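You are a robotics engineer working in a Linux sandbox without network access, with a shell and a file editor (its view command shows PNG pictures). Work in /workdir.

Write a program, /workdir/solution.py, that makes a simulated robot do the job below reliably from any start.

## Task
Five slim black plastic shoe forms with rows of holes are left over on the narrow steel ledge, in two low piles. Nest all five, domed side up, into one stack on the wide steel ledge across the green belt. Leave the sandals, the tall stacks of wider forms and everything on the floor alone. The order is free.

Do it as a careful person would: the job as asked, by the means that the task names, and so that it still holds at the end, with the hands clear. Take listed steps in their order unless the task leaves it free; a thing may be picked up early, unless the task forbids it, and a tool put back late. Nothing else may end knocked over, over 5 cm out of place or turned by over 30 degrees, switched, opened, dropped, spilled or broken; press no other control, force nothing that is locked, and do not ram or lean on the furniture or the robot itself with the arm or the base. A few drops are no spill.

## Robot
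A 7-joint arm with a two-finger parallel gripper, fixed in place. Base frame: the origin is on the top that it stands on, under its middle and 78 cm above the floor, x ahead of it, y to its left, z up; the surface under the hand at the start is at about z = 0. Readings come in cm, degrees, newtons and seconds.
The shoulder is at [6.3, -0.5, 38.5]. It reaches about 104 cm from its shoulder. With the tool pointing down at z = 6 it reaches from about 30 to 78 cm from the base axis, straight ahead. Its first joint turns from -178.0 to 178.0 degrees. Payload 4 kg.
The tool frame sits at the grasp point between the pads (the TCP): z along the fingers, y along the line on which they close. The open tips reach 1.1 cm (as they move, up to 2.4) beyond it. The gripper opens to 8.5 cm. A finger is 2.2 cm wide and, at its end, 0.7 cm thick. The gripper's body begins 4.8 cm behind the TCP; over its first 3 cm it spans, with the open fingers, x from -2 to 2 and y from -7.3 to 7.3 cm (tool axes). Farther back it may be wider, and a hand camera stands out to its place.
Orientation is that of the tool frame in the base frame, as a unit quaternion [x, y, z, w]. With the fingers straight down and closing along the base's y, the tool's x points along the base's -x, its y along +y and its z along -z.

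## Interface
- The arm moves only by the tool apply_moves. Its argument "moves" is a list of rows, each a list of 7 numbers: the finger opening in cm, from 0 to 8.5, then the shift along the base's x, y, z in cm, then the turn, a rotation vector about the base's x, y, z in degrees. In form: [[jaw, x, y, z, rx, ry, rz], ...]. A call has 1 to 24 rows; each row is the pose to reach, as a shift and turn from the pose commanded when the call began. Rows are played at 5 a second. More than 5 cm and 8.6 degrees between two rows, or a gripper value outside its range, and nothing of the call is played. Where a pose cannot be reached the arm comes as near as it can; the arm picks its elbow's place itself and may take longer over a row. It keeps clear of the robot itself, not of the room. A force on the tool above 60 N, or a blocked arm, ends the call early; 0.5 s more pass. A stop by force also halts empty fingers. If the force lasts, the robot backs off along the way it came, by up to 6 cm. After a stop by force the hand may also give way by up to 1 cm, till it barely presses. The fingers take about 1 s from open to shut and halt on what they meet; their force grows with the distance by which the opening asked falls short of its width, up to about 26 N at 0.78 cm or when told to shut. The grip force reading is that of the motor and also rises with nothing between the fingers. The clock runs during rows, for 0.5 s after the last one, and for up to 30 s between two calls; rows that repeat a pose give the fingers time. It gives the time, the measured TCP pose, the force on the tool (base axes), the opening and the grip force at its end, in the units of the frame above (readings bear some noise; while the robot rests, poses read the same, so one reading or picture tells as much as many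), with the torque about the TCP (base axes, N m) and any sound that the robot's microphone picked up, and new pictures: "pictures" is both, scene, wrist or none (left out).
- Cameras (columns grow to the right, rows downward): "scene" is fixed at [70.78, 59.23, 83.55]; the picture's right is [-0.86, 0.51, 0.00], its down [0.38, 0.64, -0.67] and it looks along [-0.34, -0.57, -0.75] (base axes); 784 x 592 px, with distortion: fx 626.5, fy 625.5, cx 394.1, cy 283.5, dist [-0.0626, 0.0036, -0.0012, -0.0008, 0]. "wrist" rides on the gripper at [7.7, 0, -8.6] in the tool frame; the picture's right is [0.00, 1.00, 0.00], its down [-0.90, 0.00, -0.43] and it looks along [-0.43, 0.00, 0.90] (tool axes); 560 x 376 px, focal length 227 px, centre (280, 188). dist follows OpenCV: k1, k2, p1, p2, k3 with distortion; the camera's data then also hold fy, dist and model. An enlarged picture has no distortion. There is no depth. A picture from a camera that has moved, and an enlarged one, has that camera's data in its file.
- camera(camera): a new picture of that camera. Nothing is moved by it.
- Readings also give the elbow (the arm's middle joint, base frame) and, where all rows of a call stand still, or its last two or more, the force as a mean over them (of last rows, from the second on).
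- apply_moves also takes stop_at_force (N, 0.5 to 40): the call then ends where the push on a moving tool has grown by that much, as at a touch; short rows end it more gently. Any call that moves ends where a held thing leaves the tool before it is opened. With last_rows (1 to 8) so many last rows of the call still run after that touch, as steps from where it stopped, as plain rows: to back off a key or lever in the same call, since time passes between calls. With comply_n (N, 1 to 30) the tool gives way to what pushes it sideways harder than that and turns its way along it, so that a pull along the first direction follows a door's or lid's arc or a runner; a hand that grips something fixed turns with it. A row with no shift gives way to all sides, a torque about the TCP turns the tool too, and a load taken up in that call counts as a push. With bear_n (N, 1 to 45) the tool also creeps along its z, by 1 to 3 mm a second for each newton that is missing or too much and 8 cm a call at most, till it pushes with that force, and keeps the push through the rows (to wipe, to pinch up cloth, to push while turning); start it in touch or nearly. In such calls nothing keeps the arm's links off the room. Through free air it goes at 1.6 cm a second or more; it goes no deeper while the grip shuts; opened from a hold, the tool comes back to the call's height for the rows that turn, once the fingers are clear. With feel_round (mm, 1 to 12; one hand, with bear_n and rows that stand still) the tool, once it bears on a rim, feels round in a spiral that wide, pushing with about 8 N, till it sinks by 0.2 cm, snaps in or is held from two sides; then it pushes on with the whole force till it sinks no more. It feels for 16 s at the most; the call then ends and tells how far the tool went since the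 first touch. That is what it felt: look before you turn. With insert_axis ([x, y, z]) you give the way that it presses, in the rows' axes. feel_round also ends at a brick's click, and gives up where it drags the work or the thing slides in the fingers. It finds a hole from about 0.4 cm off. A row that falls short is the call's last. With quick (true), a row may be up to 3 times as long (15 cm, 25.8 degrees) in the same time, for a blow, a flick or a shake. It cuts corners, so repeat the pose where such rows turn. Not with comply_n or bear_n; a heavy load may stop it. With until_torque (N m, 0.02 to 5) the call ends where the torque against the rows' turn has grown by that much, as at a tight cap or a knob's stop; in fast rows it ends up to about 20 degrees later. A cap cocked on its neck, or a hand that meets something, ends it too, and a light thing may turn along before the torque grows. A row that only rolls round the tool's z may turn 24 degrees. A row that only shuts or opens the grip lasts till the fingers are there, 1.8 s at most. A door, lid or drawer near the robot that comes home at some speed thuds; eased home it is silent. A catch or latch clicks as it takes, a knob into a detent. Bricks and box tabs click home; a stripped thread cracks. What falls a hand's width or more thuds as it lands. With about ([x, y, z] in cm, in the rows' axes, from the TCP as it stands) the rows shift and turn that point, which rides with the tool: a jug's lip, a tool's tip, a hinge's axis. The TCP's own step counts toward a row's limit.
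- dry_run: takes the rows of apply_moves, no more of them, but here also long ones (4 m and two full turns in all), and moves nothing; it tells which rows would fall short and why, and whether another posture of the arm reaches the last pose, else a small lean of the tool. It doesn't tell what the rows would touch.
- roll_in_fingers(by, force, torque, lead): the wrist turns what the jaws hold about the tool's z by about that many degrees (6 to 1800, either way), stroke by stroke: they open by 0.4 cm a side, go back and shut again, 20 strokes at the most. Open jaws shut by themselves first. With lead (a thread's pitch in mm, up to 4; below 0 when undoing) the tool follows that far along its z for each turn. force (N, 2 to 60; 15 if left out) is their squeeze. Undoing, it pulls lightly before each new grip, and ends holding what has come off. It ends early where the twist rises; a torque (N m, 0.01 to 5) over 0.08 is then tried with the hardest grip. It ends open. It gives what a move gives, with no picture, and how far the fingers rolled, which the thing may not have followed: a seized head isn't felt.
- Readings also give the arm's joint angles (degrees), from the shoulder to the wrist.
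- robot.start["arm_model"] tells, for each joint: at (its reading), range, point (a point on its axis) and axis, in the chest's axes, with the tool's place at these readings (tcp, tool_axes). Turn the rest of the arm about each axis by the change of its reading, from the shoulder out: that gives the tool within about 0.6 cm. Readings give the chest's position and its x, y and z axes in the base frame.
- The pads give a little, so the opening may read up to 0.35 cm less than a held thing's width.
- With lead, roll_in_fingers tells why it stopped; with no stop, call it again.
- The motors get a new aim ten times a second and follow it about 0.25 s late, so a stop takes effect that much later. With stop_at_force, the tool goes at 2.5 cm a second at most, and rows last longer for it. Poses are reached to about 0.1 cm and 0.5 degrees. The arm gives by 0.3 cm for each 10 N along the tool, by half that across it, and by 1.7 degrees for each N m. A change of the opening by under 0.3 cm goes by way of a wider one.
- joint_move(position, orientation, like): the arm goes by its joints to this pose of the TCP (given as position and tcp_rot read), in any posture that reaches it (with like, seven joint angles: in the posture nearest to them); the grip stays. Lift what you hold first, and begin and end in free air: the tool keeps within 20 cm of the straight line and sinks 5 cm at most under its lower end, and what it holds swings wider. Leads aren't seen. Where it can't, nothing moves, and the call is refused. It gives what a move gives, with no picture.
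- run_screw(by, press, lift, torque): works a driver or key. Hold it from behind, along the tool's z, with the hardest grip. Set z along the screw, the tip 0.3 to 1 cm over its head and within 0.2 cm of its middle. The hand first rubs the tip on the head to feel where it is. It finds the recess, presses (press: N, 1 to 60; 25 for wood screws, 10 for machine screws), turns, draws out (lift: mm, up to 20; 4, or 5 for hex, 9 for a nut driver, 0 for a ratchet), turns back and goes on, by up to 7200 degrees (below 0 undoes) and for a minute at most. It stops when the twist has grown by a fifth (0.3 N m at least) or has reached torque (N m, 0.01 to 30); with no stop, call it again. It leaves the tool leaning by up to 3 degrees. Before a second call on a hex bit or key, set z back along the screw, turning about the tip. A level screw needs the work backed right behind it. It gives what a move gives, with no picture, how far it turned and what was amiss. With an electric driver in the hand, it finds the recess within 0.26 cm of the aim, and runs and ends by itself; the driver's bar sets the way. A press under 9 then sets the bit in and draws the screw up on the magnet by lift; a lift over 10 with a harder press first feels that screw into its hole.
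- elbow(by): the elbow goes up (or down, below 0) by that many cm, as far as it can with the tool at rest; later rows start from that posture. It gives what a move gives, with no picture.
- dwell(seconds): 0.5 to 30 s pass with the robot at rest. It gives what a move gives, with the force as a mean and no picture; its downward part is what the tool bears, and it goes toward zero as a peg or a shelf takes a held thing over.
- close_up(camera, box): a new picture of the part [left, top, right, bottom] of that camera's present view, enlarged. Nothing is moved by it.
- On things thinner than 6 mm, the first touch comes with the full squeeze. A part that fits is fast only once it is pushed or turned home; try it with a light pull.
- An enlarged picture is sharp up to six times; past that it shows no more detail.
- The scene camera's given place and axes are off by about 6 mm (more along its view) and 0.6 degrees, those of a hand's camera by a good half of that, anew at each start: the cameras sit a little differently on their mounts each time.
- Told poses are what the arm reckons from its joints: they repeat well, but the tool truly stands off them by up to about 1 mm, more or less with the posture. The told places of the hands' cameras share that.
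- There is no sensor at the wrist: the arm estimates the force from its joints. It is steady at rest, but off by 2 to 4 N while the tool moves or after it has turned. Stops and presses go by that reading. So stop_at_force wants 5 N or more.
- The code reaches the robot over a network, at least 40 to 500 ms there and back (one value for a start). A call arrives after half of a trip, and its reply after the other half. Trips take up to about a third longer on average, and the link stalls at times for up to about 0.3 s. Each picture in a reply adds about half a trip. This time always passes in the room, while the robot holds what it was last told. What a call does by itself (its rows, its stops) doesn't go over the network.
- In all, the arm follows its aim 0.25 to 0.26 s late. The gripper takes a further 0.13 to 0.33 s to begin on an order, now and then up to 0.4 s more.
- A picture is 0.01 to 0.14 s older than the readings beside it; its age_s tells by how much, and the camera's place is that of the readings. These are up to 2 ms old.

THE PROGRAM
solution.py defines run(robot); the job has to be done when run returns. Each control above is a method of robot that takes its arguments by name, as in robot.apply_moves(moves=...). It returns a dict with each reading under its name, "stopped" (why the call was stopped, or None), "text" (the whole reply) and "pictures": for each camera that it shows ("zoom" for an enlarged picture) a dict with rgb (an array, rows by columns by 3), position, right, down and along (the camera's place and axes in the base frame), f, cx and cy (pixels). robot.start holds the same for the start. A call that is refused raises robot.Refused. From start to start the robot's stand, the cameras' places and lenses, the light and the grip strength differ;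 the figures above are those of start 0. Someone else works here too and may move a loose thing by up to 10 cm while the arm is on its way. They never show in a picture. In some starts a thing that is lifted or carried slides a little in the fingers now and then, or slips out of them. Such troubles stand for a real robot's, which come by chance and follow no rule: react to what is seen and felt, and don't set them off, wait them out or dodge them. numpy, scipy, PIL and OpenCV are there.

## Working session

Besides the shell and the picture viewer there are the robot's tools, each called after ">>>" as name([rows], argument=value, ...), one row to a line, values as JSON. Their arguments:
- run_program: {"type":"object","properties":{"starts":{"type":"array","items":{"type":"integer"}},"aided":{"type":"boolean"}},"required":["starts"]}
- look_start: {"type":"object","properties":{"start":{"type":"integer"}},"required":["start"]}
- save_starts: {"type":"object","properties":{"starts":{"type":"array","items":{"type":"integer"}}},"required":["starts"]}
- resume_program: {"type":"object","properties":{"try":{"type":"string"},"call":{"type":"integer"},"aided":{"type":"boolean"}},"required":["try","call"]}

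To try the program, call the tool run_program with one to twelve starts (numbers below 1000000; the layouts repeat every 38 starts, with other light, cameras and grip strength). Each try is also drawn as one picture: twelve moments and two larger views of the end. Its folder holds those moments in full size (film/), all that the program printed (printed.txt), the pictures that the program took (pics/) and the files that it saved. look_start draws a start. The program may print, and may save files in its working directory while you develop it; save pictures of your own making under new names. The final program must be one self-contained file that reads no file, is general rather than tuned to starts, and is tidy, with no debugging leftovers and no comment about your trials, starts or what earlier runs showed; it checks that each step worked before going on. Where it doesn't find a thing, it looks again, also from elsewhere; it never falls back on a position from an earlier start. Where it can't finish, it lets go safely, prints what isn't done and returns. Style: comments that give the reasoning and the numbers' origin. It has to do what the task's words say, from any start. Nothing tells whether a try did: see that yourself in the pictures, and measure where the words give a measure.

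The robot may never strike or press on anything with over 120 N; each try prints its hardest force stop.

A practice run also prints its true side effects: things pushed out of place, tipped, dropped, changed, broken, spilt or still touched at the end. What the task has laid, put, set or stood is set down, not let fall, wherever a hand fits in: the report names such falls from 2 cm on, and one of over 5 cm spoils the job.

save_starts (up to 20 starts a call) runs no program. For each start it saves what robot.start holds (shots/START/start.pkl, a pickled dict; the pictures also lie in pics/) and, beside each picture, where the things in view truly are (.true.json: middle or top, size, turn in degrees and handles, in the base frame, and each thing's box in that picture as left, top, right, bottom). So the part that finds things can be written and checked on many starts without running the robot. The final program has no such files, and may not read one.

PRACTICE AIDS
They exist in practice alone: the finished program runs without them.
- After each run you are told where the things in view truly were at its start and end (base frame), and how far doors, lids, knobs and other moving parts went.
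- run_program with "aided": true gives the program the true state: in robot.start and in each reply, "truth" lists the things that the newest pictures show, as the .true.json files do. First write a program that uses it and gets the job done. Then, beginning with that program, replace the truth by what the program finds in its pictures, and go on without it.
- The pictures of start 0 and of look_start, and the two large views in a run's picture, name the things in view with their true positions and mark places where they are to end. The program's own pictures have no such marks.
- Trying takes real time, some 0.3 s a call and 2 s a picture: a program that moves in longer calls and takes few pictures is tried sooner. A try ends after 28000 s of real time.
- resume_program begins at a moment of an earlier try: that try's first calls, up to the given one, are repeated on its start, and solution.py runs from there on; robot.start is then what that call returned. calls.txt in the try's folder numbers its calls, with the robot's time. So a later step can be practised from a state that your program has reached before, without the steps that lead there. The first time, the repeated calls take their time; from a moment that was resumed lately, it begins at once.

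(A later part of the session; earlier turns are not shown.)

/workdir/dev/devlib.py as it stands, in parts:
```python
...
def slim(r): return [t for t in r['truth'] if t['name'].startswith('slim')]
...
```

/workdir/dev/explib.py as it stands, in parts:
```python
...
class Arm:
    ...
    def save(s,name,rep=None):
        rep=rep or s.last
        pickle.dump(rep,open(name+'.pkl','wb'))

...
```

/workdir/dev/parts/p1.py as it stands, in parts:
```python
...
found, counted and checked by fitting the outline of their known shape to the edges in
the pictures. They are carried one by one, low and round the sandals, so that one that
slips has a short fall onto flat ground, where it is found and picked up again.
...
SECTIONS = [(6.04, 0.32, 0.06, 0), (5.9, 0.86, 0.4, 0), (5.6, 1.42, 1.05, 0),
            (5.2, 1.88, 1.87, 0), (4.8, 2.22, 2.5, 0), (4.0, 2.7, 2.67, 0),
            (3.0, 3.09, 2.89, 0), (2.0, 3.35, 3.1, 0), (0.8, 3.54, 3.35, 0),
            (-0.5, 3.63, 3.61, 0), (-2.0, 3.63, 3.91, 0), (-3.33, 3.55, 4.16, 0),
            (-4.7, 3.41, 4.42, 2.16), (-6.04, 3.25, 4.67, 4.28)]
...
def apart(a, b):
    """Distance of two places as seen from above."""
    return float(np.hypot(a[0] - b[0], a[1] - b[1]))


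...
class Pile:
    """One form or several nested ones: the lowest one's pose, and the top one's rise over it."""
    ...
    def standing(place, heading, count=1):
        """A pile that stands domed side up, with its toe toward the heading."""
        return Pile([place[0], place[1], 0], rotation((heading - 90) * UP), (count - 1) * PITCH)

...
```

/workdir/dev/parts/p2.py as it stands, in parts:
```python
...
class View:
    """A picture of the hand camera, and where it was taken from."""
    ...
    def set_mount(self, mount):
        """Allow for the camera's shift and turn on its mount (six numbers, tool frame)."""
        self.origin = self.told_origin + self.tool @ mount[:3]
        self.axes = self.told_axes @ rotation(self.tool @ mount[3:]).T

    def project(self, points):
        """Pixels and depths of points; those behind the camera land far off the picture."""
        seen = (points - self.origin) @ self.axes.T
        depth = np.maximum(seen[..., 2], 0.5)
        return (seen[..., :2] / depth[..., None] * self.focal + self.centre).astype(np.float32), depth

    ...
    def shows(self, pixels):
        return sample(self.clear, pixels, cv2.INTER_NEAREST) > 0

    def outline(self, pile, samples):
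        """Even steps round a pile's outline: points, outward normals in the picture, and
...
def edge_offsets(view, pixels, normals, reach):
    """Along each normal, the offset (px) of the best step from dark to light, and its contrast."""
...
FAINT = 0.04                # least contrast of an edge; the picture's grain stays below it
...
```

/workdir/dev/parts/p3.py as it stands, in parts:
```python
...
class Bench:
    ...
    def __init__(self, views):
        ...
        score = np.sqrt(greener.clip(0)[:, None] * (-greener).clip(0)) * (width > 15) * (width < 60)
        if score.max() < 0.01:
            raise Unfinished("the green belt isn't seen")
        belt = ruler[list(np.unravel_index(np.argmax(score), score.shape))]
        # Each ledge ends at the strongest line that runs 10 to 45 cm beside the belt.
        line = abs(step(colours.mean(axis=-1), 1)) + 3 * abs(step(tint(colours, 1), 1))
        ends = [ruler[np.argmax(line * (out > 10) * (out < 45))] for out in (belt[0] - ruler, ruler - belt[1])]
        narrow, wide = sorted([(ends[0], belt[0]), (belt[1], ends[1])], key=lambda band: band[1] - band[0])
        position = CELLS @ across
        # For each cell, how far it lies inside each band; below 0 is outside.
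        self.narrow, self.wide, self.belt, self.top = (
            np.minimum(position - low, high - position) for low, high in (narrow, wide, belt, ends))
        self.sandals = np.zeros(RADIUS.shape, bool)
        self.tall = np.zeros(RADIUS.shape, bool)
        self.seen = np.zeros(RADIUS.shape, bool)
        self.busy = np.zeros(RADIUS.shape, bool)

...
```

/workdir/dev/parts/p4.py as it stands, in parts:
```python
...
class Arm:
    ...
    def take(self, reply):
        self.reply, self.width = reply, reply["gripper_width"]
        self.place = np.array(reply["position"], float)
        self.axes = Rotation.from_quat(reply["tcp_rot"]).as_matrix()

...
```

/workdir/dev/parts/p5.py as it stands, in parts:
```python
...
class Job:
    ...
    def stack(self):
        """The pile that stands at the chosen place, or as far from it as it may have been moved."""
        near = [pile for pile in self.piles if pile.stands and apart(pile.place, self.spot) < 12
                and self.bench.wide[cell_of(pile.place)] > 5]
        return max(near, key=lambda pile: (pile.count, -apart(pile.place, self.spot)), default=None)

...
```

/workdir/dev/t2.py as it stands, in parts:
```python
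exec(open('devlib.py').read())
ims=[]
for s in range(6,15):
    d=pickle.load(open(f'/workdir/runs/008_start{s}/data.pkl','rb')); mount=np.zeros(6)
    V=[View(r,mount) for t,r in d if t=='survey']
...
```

```bash
cd /workdir/dev; cat >> devlib.py <<'E'
def load(run):
    rec=pickle.load(open(f'/workdir/runs/{run}/rec.pkl','rb'))
    for _,_,r in rec:
        for p in r['pictures'].values(): p['rgb']=cv2.imdecode(p['rgb'],1)
    return rec
def truepiles(r):
    T=sorted(slim(r),key=lambda t:t['centre'][2]); G=[]
    for t in T:
        for g in G:
            if apart(g[0]['centre'],t['centre'])<3: g.append(t); break
        else: G.append([t])
    return G
E
cat > fitshape4.py <<'E'
exec(open('devlib.py').read())
import glob,scipy.sparse as sp
from scipy.sparse.linalg import spsolve
runs=[]
for f in sorted(glob.glob('/workdir/runs/0*/rec.pkl')): runs.append([r for _,_,r in load(f.split('/')[-2]) if r['pictures']][:34])
for s in range(6,15): runs.append([r for t,r in pickle.load(open(f'/workdir/runs/008_start{s}/data.pkl','rb')) if t in('high','calib','pre')])
S0=np.array(SECTIONS,float)
def shell(x):
    S=S0.copy(); n=len(S); S[:,1]+=x[:n]; S[:,2]+=x[n:2*n]; e=x[2*n:]
    S[:5,0]+=e[0]; S[-1,0]+=e[1]; S[-2,0]+=e[2]; S[-3,0]+=e[3]; S[-1,3]+=e[4]; S[-2,3]+=e[5]
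    pts=[]
    for y,w,top,low in S:
        z=low+(top-low)*np.array([0,0.35,0.6,0.78,0.9,0.97,1]); X=w*np.maximum(1-(z/top)**(0.9+e[6]),0)**(0.382+e[7]*.3)
        pts.append(np.c_[X,0*X+y,z])
    P=np.concatenate(pts); return np.r_[P,P*[-1,1,1]],S
NS=2*len(S0)+8; xs=np.zeros(NS)
obs=[]; states={}
for i,run in enumerate(runs):
    for r in run:
        if r['gripper_width']<8.3: continue
        v=None
        for g in truepiles(r):
            C=np.array([t['centre'] for t in g]); n=round((C[-1,2]-2.3)/.61)+1
            if n!=len(g) or abs(C[0,2]-2.33)>.1 or np.ptp(C[:,:2],axis=0).max()>.15 or any(t['tilt'] for t in g): continue
            d=np.linalg.norm(C[0]-r['pictures']['wrist']['position'])
            if d>40: continue
            v=v or View(r,np.zeros(6)); key=(i,tuple(C.ravel()))
            if key not in states: states[key]=dict(k=len(states),c=C.mean(0),h=g[0]['yaw']+90,n=n,x=np.zeros(3))
            obs.append(dict(i=i,v=v,s=states[key],e=np.zeros(3)))
M=np.zeros((len(runs),7)); print(len(obs),len(states))
oM=NS; oS=oM+M.size; oV=oS+3*len(states); N=oV+3*len(obs)
for it,within in enumerate((1.0,.8,.5,.35,.25,.25,.25,.25)):
    SHELL,S=shell(xs); J=[];R=[];W=[];G=[]; I=[];C=[]; n0=0
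    for j,o in enumerate(obs):
        v,s=o['v'],o['s']; v.set_mount(M[o['i'],:6]); p=Pile.standing(s['c'][:2]+s['x'][:2],s['h']+s['x'][2],s['n']); p.place+=o['e']
        pts,nor,up=v.outline(p,80); px,dep=v.project(pts); size=dep/v.focal
        off,con=edge_offsets(v,px,nor,max(within/size.mean(),1.5)); sh=v.shows(px)
        ac=np.c_[nor,-(nor*(px-v.centre)).sum(1)/v.focal]@v.axes; miss=(off-M[o['i'],6])*size
        w=sh*(con>FAINT)*np.minimum(con/.2,1)/(1+(3*miss/within)**2)/.1**2*(sh.mean()>.7)*((con>FAINT).mean()>.6)
        rows=np.c_[-ac@v.tool,-np.radians(np.cross(pts-v.origin,ac))@v.tool,size,ac[:,:2],np.radians(np.cross(pts-p.place,ac))[:,2],ac]
        cols=np.r_[oM+7*o['i']+np.arange(7),oS+3*s['k']+np.arange(3),oV+3*j+np.arange(3)]
        J.append(rows.ravel()); I.append(np.repeat(np.arange(80)+80*j,13)); C.append(np.tile(cols,80)); R.append(miss); W.append(w); G.append(ac@p.axes)
    G=np.concatenate(G); R=np.concatenate(R); W=np.concatenate(W); h0=(G@SHELL.T).max(1)
    Js=np.stack([((G@shell(xs+.02*np.eye(NS)[k])[0].T).max(1)-(G@shell(xs-.02*np.eye(NS)[k])[0].T).max(1))/.04 for k in range(NS)],1)
    A=sp.csr_matrix((np.concatenate(J),(np.concatenate(I),np.concatenate(C))),shape=(len(R),N))+sp.hstack([sp.csr_matrix(Js),sp.csr_matrix((len(R),N-NS))])
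    sig=np.r_[[0.03 if it>1 else 1e-4]*NS,np.tile([.3,.3,.4,.35,.35,.35,.3],len(runs)),np.tile([.04,.04,.4],len(states)),[.05]*(3*len(obs))]
    cur=np.r_[xs,M.ravel(),np.concatenate([s['x'] for s in states.values()]),np.concatenate([o['e'] for o in obs])]
    d=spsolve((A.T@sp.diags(W)@A+sp.diags(1/sig**2)).tocsc(),A.T@(W*R)-cur/sig**2)
    xs+=d[:NS]; M+=d[oM:oS].reshape(M.shape)
    for s in states.values(): s['x']+=d[oS+3*s['k']:][:3]
    for j,o in enumerate(obs): o['e']+=d[oV+3*j:][:3]
    print(it,np.median(abs(R[W>0])).round(4))
print(shell(xs)[1],xs[-8:]); print(M); E=np.array([o['e'] for o in obs]); print(E.mean(0),E.std(0))
np.save('M.npy',M)
E
time python3 fitshape4.py
```

```text
350 96
0 0.1718
1 0.0373
2 0.0284
3 0.0242
4 0.0231
5 0.0219
6 0.0234
7 0.0216
[[ 6.04  0.34  0.06  0.  ]
 [ 5.9   0.89  0.38  0.  ]
 [ 5.6   1.45  1.02  0.  ]
 [ 5.2   1.92  1.81  0.  ]
 [ 4.8   2.06  2.46  0.  ]
 [ 4.    2.73  2.69  0.  ]
 [ 3.    3.1   2.96  0.  ]
 [ 2.    3.38  3.14  0.  ]
 [ 0.8   3.55  3.41  0.  ]
 [-0.5   3.59  3.61  0.  ]
 [-2.    3.7   3.94  0.  ]
 [-3.42  3.49  4.16  0.  ]
 [-4.62  3.38  4.5   2.21]
 [-6.07  3.26  4.64  4.28]] [ 0.   -0.03  0.08 -0.09 -0.    0.05 -0.   -0.07]
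[[-0.31  0.03  0.6  -0.24 -0.17  0.03 -0.08]
 [ 0.29 -0.   -0.25 -0.1  -0.1  -0.08  0.1 ]
 [ 0.09 -0.23  0.37  0.23  0.08 -0.15  0.12]
 [-0.02  0.09 -0.22  0.06 -0.08  0.49 -0.24]
 [ 0.41  0.34  0.36  0.2   0.07 -0.15 -0.12]
 [-0.08 -0.16 -0.08 -0.08 -0.2   0.09 -0.1 ]
 [ 0.21  0.04  0.27  0.22 -0.   -0.23 -0.27]
 [-0.06  0.07  0.6  -0.27 -0.01 -0.11  0.21]
 [-0.08  0.1   0.43 -0.31 -0.11 -0.03 -0.08]
 [ 0.24  0.1  -0.14  0.21  0.09 -0.15 -0.15]
 [-0.01  0.28 -0.17 -0.13  0.02  0.06 -0.04]
 [-0.27 -0.16  0.24  0.06  0.04 -0.03 -0.29]
 [ 0.39  0.17 -0.22  0.15  0.03 -0.04  0.05]
 [ 0.01 -0.47  0.04  0.08 -0.32  0.27 -0.15]
 [ 0.05  0.06  0.27 -0.1  -0.14  0.33 -0.25]
 [-0.14 -0.19  0.38  0.17  0.45  0.05  0.12]
 [-0.3  -0.26  0.72 -0.41  0.08 -0.3   0.04]
 [-0.12  0.31  0.41  0.26 -0.2  -0.07  0.07]
 [-0.1  -0.06  0.61  0.23  0.35  0.24 -0.33]]
[ 0. -0.  0.] [0.03 0.02 0.02]
real	0m8.832s
user	0m11.253s
sys	0m1.710s
```

```bash
cd /workdir; ls; ls dev dev/parts runs; cat dev/build.sh; cat dev/parts/p1.py
```

```text
dev
pics
runs
shots
solution.py
start0
dev:
M.npy
build.sh
calibtest.py
devlib.py
e1.py
e2.py
e3.py
e4.py
e5.py
e6.py
explib.py
fitshape.py
fitshape2.py
fitshape3.py
fitshape4.py
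lg.py
lib2.py
parts
shape.npy
shape3.npy
t1.py
t2.py

dev/parts:
devtail.py
m0.py
p1.py
p2.py
p3.py
p4.py
p5.py

runs:
003_start0
004_start0
005_start0
005_start1
005_start2
005_start3
006_start0
006_start2
007_start0
007_start2
007_start4
007_start5
008_start10
008_start11
008_start12
008_start13
008_start14
008_start6
008_start7
008_start8
008_start9
009_start1
009_start3
010_start0
010_start15
010_start16
010_start17
010_start18
010_start2
010_start4
010_start5
#!/bin/bash
cd /workdir/dev/parts
cat p1.py p2.py p3.py p4.py p5.py > /workdir/solution.py
[ "$1" = final ] || cat $2 devtail.py >> /workdir/solution.py
python3 -c "import ast;ast.parse(open('/workdir/solution.py').read())"; wc -l /workdir/solution.py
"""Nest the five slim shoe forms into one stack on the wide steel ledge.

The hand camera first maps the belt, the two ledges and what stands on them. Forms are
found, counted and checked by fitting the outline of their known shape to the edges in
the pictures. They are carried one by one, low and round the sandals, so that one that
slips has a short fall onto flat ground, where it is found and picked up again.

Lengths are in cm, angles in degrees, forces in N, all in the base frame.
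"""
import cv2
import numpy as np
from scipy import ndimage, sparse
from scipy.sparse.csgraph import dijkstra
from scipy.spatial.transform import Rotation

FORMS = 5

# The form's shape, measured in pictures from all sides. Its frame lies in the plane of the
# rim, with y toward the toe and z toward the dome. Each row is a cross-section: y, half
# width at the rim, height of the dome, and the height at which the wall begins (the rear
# is open and overhangs).
SECTIONS = [(6.04, 0.32, 0.06, 0), (5.9, 0.86, 0.4, 0), (5.6, 1.42, 1.05, 0),
            (5.2, 1.88, 1.87, 0), (4.8, 2.22, 2.5, 0), (4.0, 2.7, 2.67, 0),
            (3.0, 3.09, 2.89, 0), (2.0, 3.35, 3.1, 0), (0.8, 3.54, 3.35, 0),
            (-0.5, 3.63, 3.61, 0), (-2.0, 3.63, 3.91, 0), (-3.33, 3.55, 4.16, 0),
            (-4.7, 3.41, 4.42, 2.16), (-6.04, 3.25, 4.67, 4.28)]
FORM_HEIGHT = 4.7
PITCH = 0.61                # what one more nested form adds to a pile's height
UP = np.array([0.0, 0.0, 1.0])


def form_shell():
    """Points on a form's outside; the two powers give the cross-sections their curve."""
    points = []
    for y, half_width, top, low in SECTIONS:
        for z in low + (top - low) * np.array([0, 0.35, 0.6, 0.78, 0.9, 0.97, 1]):
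            x = half_width * max(1 - (z / top) ** 0.9, 0) ** 0.382
            points += [(x, y, z), (-x, y, z)]
    return np.array(points)


SHELL = form_shell()


def wrap(angle):
    return (angle + 180.0) % 360.0 - 180.0


def unit(angle):
    return np.array([np.cos(np.radians(angle)), np.sin(np.radians(angle))])


def bearing(vector):
    return float(np.degrees(np.arctan2(vector[1], vector[0])))


def apart(a, b):
    """Distance of two places as seen from above."""
    return float(np.hypot(a[0] - b[0], a[1] - b[1]))


def rotation(vector):
    return Rotation.from_rotvec(vector, degrees=True).as_matrix()


def rotation_vector(matrix):
    return Rotation.from_matrix(matrix).as_rotvec(degrees=True)


class Pile:
    """One form or several nested ones: the lowest one's pose, and the top one's rise over it."""

    def __init__(self, place, axes, rise=0.0):
        self.place, self.axes, self.rise = np.array(place, float), axes, rise
        self.support = 0.0      # share of its outline that the pictures bore out

    @staticmethod
    def standing(place, heading, count=1):
        """A pile that stands domed side up, with its toe toward the heading."""
        return Pile([place[0], place[1], 0], rotation((heading - 90) * UP), (count - 1) * PITCH)

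    @property
    def count(self):
        return max(1, round(self.rise / PITCH) + 1)

    @property
    def stands(self):
        return self.axes[2, 2] > 0.999 and self.place[2] < 0.1

    @property
    def heading(self):
        return bearing(self.axes[:, 1])

    def points(self):
        """The lowest form's shell, then the top one's."""
        return np.r_[SHELL, SHELL + self.rise * UP] @ self.axes.T + self.place
```

```bash
cd /workdir; cat dev/parts/p2.py
```

```text
# ---------------------------------------------------------------- seeing

def tool_box(x, y, z):
    return [(a, b, c) for a in x for b in y for c in z]


# The open hand as the robot's data sheet gives it (tool frame): its body and two fingers.
OPEN_HAND = [tool_box((-2, 2), (-7.3, 7.3), (-7.8, -4.8))] + [
    tool_box((-1.1, 1.1), (4.25 * side, 5.2 * side), (1.1,))
    + tool_box((-1.5, 1.5), (3.0 * side, 7.3 * side), (-4.8,))
    + tool_box((-1.5, 1.5), (7.0 * side,), (-2.5,)) for side in (-1, 1)]


class View:
    """A picture of the hand camera, and where it was taken from."""

    def __init__(self, reply, mount):
        picture = reply["pictures"]["wrist"]
        self.rgb, self.focal = picture["rgb"], picture["f"]
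        self.centre = np.array([picture["cx"], picture["cy"]]) - 0.5
        self.told_origin = np.array(picture["position"])
        self.told_axes = np.array([picture[name] for name in ("right", "down", "along")])
        self.tool = Rotation.from_quat(reply["tcp_rot"]).as_matrix()
        # Black is dark in every channel, while the belt and the sandals are not.
        self.value = cv2.GaussianBlur(self.rgb.max(axis=2).astype(np.float32), (0, 0), 0.6)
        self.clear = np.zeros(self.value.shape, np.uint8)
        self.clear[3:-3, 3:-3] = 1
        self.set_mount(mount)
        for part in OPEN_HAND:
            self.hide(np.array(part) @ self.tool.T + reply["position"], margin=10)

    def set_mount(self, mount):
        """Allow for the camera's shift and turn on its mount (six numbers, tool frame)."""
        self.origin = self.told_origin + self.tool @ mount[:3]
        self.axes = self.told_axes @ rotation(self.tool @ mount[3:]).T

    def project(self, points):
        """Pixels and depths of points; those behind the camera land far off the picture."""
        seen = (points - self.origin) @ self.axes.T
        depth = np.maximum(seen[..., 2], 0.5)
        return (seen[..., :2] / depth[..., None] * self.focal + self.centre).astype(np.float32), depth

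    def hide(self, points, margin):
        """Leave out the part of the picture that a known convex thing covers."""
        cover(self.clear, self.project(points)[0], 0, margin)

    def covered_by(self, piles, points):
        """Which points lie behind one of the piles, or within 2 cm of that."""
        mask = np.zeros_like(self.clear)
        for pile in piles:
            pixels, depth = self.project(pile.points())
            cover(mask, pixels, 1, int(2 * self.focal / depth.mean()))
        return sample(mask, self.project(points)[0], cv2.INTER_NEAREST) > 0

    def shows(self, pixels):
        return sample(self.clear, pixels, cv2.INTER_NEAREST) > 0

    def outline(self, pile, samples):
        """Even steps round a pile's outline: points, outward normals in the picture, and
        for each point how much it belongs to the top form."""
        points = np.c_[pile.points(), np.repeat([0, 1], len(SHELL))]
        pixels = self.project(points[:, :3])[0]
        ring = cv2.convexHull(pixels, returnPoints=False)[:, 0]
        ring = np.r_[ring, ring[0]]
        run = np.r_[0, np.cumsum(np.linalg.norm(np.diff(pixels[ring], axis=0), axis=1))]
        steps = (np.arange(samples) + 0.5) / samples * run[-1]
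        on = np.stack([np.interp(steps, run, column) for column in points[ring].T], axis=1)
        side = np.diff(pixels[ring], axis=0)[np.searchsorted(run, steps) - 1]
        normals = side[:, ::-1] * [1, -1] / np.linalg.norm(side, axis=1, keepdims=True)
        return on[:, :3], normals, on[:, 3]


def cover(image, pixels, value, margin):
    """Paint the convex hull of the pixels, with a margin round it."""
    hull = cv2.convexHull(pixels).round().astype(np.int32)
    cv2.fillConvexPoly(image, hull, value)
    cv2.polylines(image, [hull], True, value, max(2 * margin, 1))


def sample(image, pixels, how=cv2.INTER_LINEAR):
    """An image's values at an array of (column, row) places; 0 outside."""
    grid = np.asarray(pixels, np.float32)
    values = cv2.remap(image, grid.reshape(len(grid), -1, 2), None, how)
    return values.reshape(grid.shape[:-1] + image.shape[2:])


def edge_offsets(view, pixels, normals, reach):
    """Along each normal, the offset (px) of the best step from dark to light, and its contrast."""
    steps = np.arange(-np.ceil(reach) - 3, np.ceil(reach) + 3.1, 0.5)
    profile = sample(view.value, pixels[:, None] + steps[:, None] * normals[:, None], cv2.INTER_CUBIC)
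    slope = 2 * np.gradient(profile, axis=1)
    # The steel mirrors dark things as soft blurs; only what is sharper than 2 px counts.
    sharp = slope - ndimage.gaussian_filter1d(slope, 4, axis=1)
    inner = np.roll(profile, 3, axis=1)
    peak = (slope >= np.roll(slope, 1, axis=1)) & (slope >= np.roll(slope, -1, axis=1))
    contrast = np.where(peak & (abs(steps) <= reach), sharp / (inner + 15), 0).clip(0)
    best = np.argmax(np.sqrt(contrast) * (1.3 - (steps / reach) ** 2).clip(0), axis=1).clip(1, len(steps) - 2)
    rows = np.arange(len(best))
    before, at, after = (slope[rows, best + k] for k in (-1, 0, 1))
    between = (0.5 * (before - after) / np.minimum(before - 2 * at + after, -1e-6)).clip(-0.5, 0.5)
    return steps[best] + 0.5 * between, contrast[rows, best]


# How far a fit may move each of its numbers (one standard deviation): shift along x, y, z,
# turn about x, y, z, and the rise of the top form.
STANDING = np.array([3, 3, 0, 0, 0, 30, 1.5])
LYING = np.array([3, 3, 3, 30, 30, 30, 0])
# The camera sits about 0.3 cm and 0.35 degrees off its told place, says the data sheet.
MOUNT_PLAY = np.array([0.3, 0.3, 0.4, 0.35, 0.35, 0.35])
FAINT = 0.04                # least contrast of an edge; the picture's grain stays below it


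def fit(views, guess, freedom, mount=None, reach=1.2):
    """Move a pile till its outline lies on the edges in all views (Gauss-Newton steps, with
    a search that narrows from reach to 0.25 cm). A mount that is given is refined in place."""
    pile = Pile(guess.place, guess.axes, guess.rise)
    play = np.r_[freedom, MOUNT_PLAY if mount is not None else np.zeros(6)]
    moved = np.r_[np.zeros(7), mount if mount is not None else np.zeros(6)]
    for within in np.geomspace(reach, 0.25, 8):
        rows, misses, weights, hits = [], [], [], []
        for view in views:
            points, normals, upper = view.outline(pile, 80)
            pixels, depth = view.project(points)
            size = depth / view.focal
            offsets, contrast = edge_offsets(view, pixels, normals, max(within / size.mean(), 1.5))
            shown = view.shows(pixels)
            # A point's shift along this vector moves its image along the normal.
            slant = (normals * (pixels - view.centre)).sum(axis=1) / view.focal
            across = np.c_[normals, -slant] @ view.axes
            rows.append(np.c_[across, np.radians(np.cross(points - pile.place, across)),
                              upper * (across @ pile.axes[:, 2]), -across @ view.tool,
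                              -np.radians(np.cross(points - view.origin, across)) @ view.tool])
            misses.append(offsets * size)
            weights.append(shown * (contrast > FAINT) * np.minimum(contrast / 0.2, 1))
            hits += list(((contrast > FAINT) & (abs(offsets) < np.maximum(0.15 / size, 1)))[shown])
        rows, misses = np.concatenate(rows) * play, np.concatenate(misses)
        # Far misses are mostly other things' edges. Neighbouring samples err together, so
        # each counts as if it were 0.2 cm unsure.
        weights = np.concatenate(weights) / (1 + (3 * misses / within) ** 2) / 0.2 ** 2
        step = play * np.linalg.solve(rows.T * weights @ rows + np.eye(13),
                                      rows.T * weights @ misses - moved / np.maximum(play, 1e-9))
        moved += step
        pile = Pile(pile.place + step[:3], rotation(step[3:6]) @ pile.axes, max(pile.rise + step[6], 0))
        if mount is not None:
            mount += step[7:]
            for view in views:
                view.set_mount(mount)
    # An outline that is mostly hidden proves little: half of it is asked for at the least.
    pile.support = sum(hits) / max(len(hits), 40 * len(views))
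    return pile


def search(view, shapes, radius, keep):
    """Slide the outlines of the given piles over the picture, up to radius from where they
    are, and return the few that match best, moved to their best places."""
    middle, depth = view.project(shapes[0].place)
    step = 0.35 * view.focal / depth        # the search runs on cells of 0.35 cm
    span, border = int(radius / 0.35), 40
    cells = np.arange(-span - border, span + border + 1)
    window = middle + step * np.stack(np.meshgrid(cells, cells), axis=-1)
    patch = sample(cv2.GaussianBlur(np.log(view.value + 15), (0, 0), 0.5 * step), window)
    usable = ndimage.binary_erosion(view.shows(window))
    down, right = (usable * slope for slope in np.gradient(patch))
    near = np.hypot(*np.meshgrid(cells, cells))[border:-border, border:-border] <= span
    found = []
    for shape in shapes:
        points, normals, _ = view.outline(shape, 32)
        spots = np.round((view.project(points)[0] - middle) / step).clip(-border, border).astype(int)
        score = 0
        for (column, row), normal in zip(spots + border, normals):
            part = np.s_[row:row + 2 * span + 1, column:column + 2 * span + 1]
            # Capped, so that a whole faint outline beats a short stretch of a strong edge.
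            score = score + np.sqrt((normal[0] * right[part] + normal[1] * down[part]).clip(0, 0.3))
        row, column = np.unravel_index(np.argmax(score * near), near.shape)
        pixel = view.project(shape.place)[0] + step * (np.array([column, row]) - span)
        ray = np.r_[(pixel - view.centre) / view.focal, 1] @ view.axes
        place = view.origin + ray * (shape.place[2] - view.origin[2]) / ray[2]
        found.append((score[row, column], Pile(place, shape.axes, shape.rise)))
    return [pile for _, pile in sorted(found, key=lambda entry: -entry[0])[:keep]]


def find_standing(views, place, radius, count):
    """The standing pile that fits best within radius of a place."""
    shapes = [Pile.standing(place, heading, count) for heading in range(0, 360, 10)]
    guesses = search(views[0], shapes, radius, keep=6)
    return max((fit(views, guess, STANDING) for guess in guesses), key=lambda pile: pile.support)
```

```bash
cd /workdir; cat dev/parts/p3.py
```

```text
# ---------------------------------------------------------------- the bench

AXIS = np.array([6.0, 0.0])         # the arm's first joint, under its shoulder
# The map has cells of 1 cm and covers all that the arm reaches; its axes are x and y.
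CELLS = np.stack(np.meshgrid(np.arange(-105.0, 116), np.arange(-110.0, 111), [0.0], indexing="ij"), axis=-1)[:, :, 0]
RADIUS = np.linalg.norm(CELLS[..., :2] - AXIS, axis=-1)
SANDAL_HEIGHT = 7.6
BLUE = 0.5                  # a sandal's blue tint is 0.7 and more, that of steel and belt under 0.3
LOAD_RADIUS = 7.5           # a held form with the fingers round it, from the form's middle
HAND_RADIUS = 13.0          # the same with the camera, which passes over sandals but not over tall things
LOW = 2.5                   # a carried form's clearance: enough for it to slide and tip a little in the grip


class Unfinished(Exception):
    """The job can't go on; the message says why."""


def cell_of(place):
    index = np.round(np.asarray(place)[..., :2] - CELLS[0, 0, :2]).astype(int).clip(0, len(CELLS) - 1)
    return index[..., 0], index[..., 1]


def distance_to(mask):
    return ndimage.distance_transform_edt(~mask) if mask.any() else np.full(mask.shape, np.inf)


def footprint(pile):
    mask = np.zeros(RADIUS.shape, np.uint8)
    cv2.fillConvexPoly(mask, cv2.convexHull(np.stack(cell_of(pile.points())[::-1], axis=1).astype(np.int32)), 1)
    return mask > 0


def from_above(view, points, slant=1.3):
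    """A view's log colours at points of the bench's top, and which of them it shows, within
    a circle of slant times the camera's height."""
    pixels, _ = view.project(points)
    colours = np.log(cv2.GaussianBlur(view.rgb.astype(np.float32), (0, 0), 1.0) + 8)
    steep = np.linalg.norm((points - view.origin)[..., :2], axis=-1) < slant * view.origin[2]
    return sample(colours, pixels), view.shows(pixels) & steep


def tint(colours, channel):
    """By how much one channel of log colours stands out over the other two."""
    return 1.5 * (colours[..., channel] - colours.mean(axis=-1))


def line_direction(views):
    """The bearing across the bench: the one along which its long straight edges pile up best."""
    places, slopes = [], []
    for view in views:
        colours, shown = from_above(view, CELLS)
        slope = np.stack(np.gradient(colours.mean(axis=-1)), axis=-1)
        size = np.linalg.norm(slope, axis=-1)
        edge = ndimage.binary_erosion(shown) & (size > 0.04) & (distance_to(tint(colours, 2) > BLUE) > 3)
        places.append(CELLS[edge][:, :2])
        slopes.append(slope[edge] / size[edge, None])
    places, slopes = np.concatenate(places), np.concatenate(slopes)
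    return max(np.arange(0, 180, 0.25), key=lambda angle: np.sum(np.bincount(
        (places @ unit(angle) + 200).astype(int), (slopes @ unit(angle)) ** 3) ** 2))


class Bench:
    """Where the belt and the ledges run, and what stands on them."""

    def __init__(self, views):
        angle = line_direction(views)
        ruler = np.arange(-110, 110, 0.5)
        across, along = np.r_[unit(angle), 0], np.r_[unit(angle + 90), 0]
        strips = [from_above(view, ruler[::2, None, None] * along + ruler[:, None] * across) for view in views]
        colours, shown = (np.concatenate(part) for part in zip(*strips))
        colours = np.ma.array(colours, mask=np.repeat(~shown[..., None] | (tint(colours, 2) > BLUE)[..., None], 3, -1))

        def step(image, gap):
            """The median change over each line along the bench; 0 where under 40 cm of it are seen."""
            change = np.roll(image, -gap, axis=1) - np.roll(image, gap, axis=1)
            return np.ma.median(change, axis=0).filled(0) * (change.count(axis=0) > 40)

        # The belt is the band at which it gets greener and, 15 to 60 cm on, less green again.
        greener = step(tint(colours, 1), 2)
        width = ruler - ruler[:, None]
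        score = np.sqrt(greener.clip(0)[:, None] * (-greener).clip(0)) * (width > 15) * (width < 60)
        if score.max() < 0.01:
            raise Unfinished("the green belt isn't seen")
        belt = ruler[list(np.unravel_index(np.argmax(score), score.shape))]
        # Each ledge ends at the strongest line that runs 10 to 45 cm beside the belt.
        line = abs(step(colours.mean(axis=-1), 1)) + 3 * abs(step(tint(colours, 1), 1))
        ends = [ruler[np.argmax(line * (out > 10) * (out < 45))] for out in (belt[0] - ruler, ruler - belt[1])]
        narrow, wide = sorted([(ends[0], belt[0]), (belt[1], ends[1])], key=lambda band: band[1] - band[0])
        position = CELLS @ across
        # For each cell, how far it lies inside each band; below 0 is outside.
        self.narrow, self.wide, self.belt, self.top = (
            np.minimum(position - low, high - position) for low, high in (narrow, wide, belt, ends))
        self.sandals = np.zeros(RADIUS.shape, bool)
        self.tall = np.zeros(RADIUS.shape, bool)
        self.seen = np.zeros(RADIUS.shape, bool)
        self.busy = np.zeros(RADIUS.shape, bool)

    def update(self, views, piles, slant=1.3):
        """Map the things on the bench anew where these views show it. A thing hides the ground
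        behind it, so a cell is taken only if it looks so in all views that show it."""
        taken = np.ones((3,) + RADIUS.shape, bool)
        covered = np.zeros(RADIUS.shape, bool)
        for view in views:
            colours, shown = from_above(view, CELLS, slant)
            steel = shown & (self.top > 1) & (self.belt < -1)
            if not steel.any():
                continue
            colours = colours - np.median(colours[steel], axis=0)       # against the light and its colour cast
            sandal = ndimage.binary_fill_holes(ndimage.binary_closing(tint(colours, 2) > BLUE, iterations=2))
            other = steel & (distance_to(sandal) > 2) & ~view.covered_by(piles, CELLS)
            dark = colours.max(axis=-1) < -1.0
            bright = np.ptp(colours, axis=-1) > 0.5
            tall = ndimage.binary_closing(other & (dark | bright), iterations=2)
            # Bare steel is smooth. Many edges close together are a pale thing, such as a control box.
            edges = (abs(ndimage.laplace(colours.mean(axis=-1))) > 0.15) & ndimage.binary_erosion(other, iterations=2)
            busy = ndimage.uniform_filter(edges.astype(float), 7) > 0.2
            taken &= np.array([sandal, ndimage.binary_opening(tall), busy]) | ~shown
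            covered |= shown
        for layer, new in zip((self.sandals, self.tall, self.busy), taken):
            layer[covered] = (new & (self.top > -2))[covered]
        self.seen |= covered

    def travel_costs(self, piles):
        """For a form's middle at each cell: what a cm of way costs, and the height to keep."""
        cost = np.ones(RADIUS.shape)
        height = np.full(RADIUS.shape, LOW)
        things = [(self.sandals, SANDAL_HEIGHT + 1.5)]
        things += [(footprint(pile), pile.points()[:, 2].max() + 1.0) for pile in piles]
        for mask, over in things:
            room = distance_to(mask) - LOAD_RADIUS
            # A form that slips over a thing tumbles, so even a long way round is the better one.
            cost += 40 * (room < 0) + 3 * (1 - room / 5).clip(0, 1) ** 2
            height = np.maximum(height, over * (room < 0))
        room = distance_to(self.tall | self.busy | (~self.seen & (self.top > 0))) - HAND_RADIUS
        cost += (3 * (1 - room).clip(0)) ** 1.5
        cost += 4 * (8 - self.top).clip(0, 15)          # keep off the rim: the floor is out of reach
        # The tool points straight down from 30 to 78 cm; beyond that it leans ever more.
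        cost += 20 * (31 - RADIUS).clip(0) + 0.15 * (RADIUS - 76).clip(0) + 20 * (RADIUS - 92).clip(0)
        return cost, height

    def ways_from(self, start, piles):
        cost, height = self.travel_costs(piles)
        index = np.arange(cost.size).reshape(cost.shape)
        inner = index[2:-2, 2:-2].ravel()
        hops = [(0, 1), (1, 0), (1, 1), (1, -1), (1, 2), (2, 1), (1, -2), (2, -1)]
        ends = [inner + a * cost.shape[1] + b for a, b in hops]
        weights = [np.hypot(*hop) * (cost.flat[inner] + cost.flat[end]) / 2 for hop, end in zip(hops, ends)]
        graph = sparse.csr_matrix((np.concatenate(weights), (np.tile(inner, len(hops)), np.concatenate(ends))),
                                  shape=(cost.size, cost.size))
        total, before = dijkstra(graph, directed=False, indices=index[cell_of(start)], return_predecessors=True)
        return total.reshape(cost.shape), before, height

    def route(self, start, goal, piles):
        """The cheapest way for a held form, in steps of 1 cm: x, y, and the height of its lowest point."""
        _, before, height = self.ways_from(start, piles)
        chain = [np.ravel_multi_index(cell_of(goal), height.shape)]
        while before[chain[-1]] >= 0:
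            chain.append(before[chain[-1]])
        way = np.array([start[:2], *CELLS.reshape(-1, 3)[chain[-2:0:-1], :2], goal[:2]])
        run = np.r_[0, np.cumsum(np.linalg.norm(np.diff(way, axis=0), axis=1))]
        steps = np.linspace(0, run[-1], int(run[-1]) + 2)
        way = np.stack([np.interp(steps, run, column) for column in way.T], axis=1)
        way[1:-1] = ndimage.gaussian_filter1d(way, 1.5, axis=0, mode="nearest")[1:-1]
        # The height changes by 1.5 cm a step at most, and always outside the thing that asks for it.
        return np.c_[way, (height[cell_of(way)] - 1.5 * abs(steps - steps[:, None])).max(axis=1)]

    def stack_place(self, piles):
        """A bare place in the middle of the wide ledge, in easy reach, with a short way to it."""
        total = self.ways_from(piles[0].place, piles)[0]
        room = distance_to(self.tall | self.busy | self.sandals | ~self.seen)
        good = (self.wide > 8) & (room > 10) & (RADIUS > 46) & (RADIUS < 60)
        if not good.any():
            raise Unfinished("no bare place on the wide ledge is in reach")
        score = np.where(good, total - 4 * self.wide - 4 * room.clip(0, 20), np.inf)
        return CELLS[np.unravel_index(np.argmin(score), score.shape)]


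def find_piles(views, region, known):
    """All standing piles with their middle in a region of the map, besides the known ones."""
    found = list(known)
    for view in views:
        colours, shown = from_above(view, CELLS + 2 * UP)
        if not (region & shown).any():
            continue
        # Dark patches of a form's size are the places to try.
        darkness = ndimage.gaussian_filter(shown * (np.median(colours[shown]) - colours.max(axis=-1)), 2.5)
        seeds = (darkness == ndimage.maximum_filter(darkness, 7)) & (darkness > 0.1) & region & shown
        for seed in CELLS[seeds]:
            pile = find_standing([view], seed, 5, 2)
            if (pile.support > 0.75 and pile.count <= FORMS + 1 and region[cell_of(pile.place)]
                    and all(apart(pile.place, other.place) > 5 for other in found)):
                found.append(pile)
    return found[len(known):]
```

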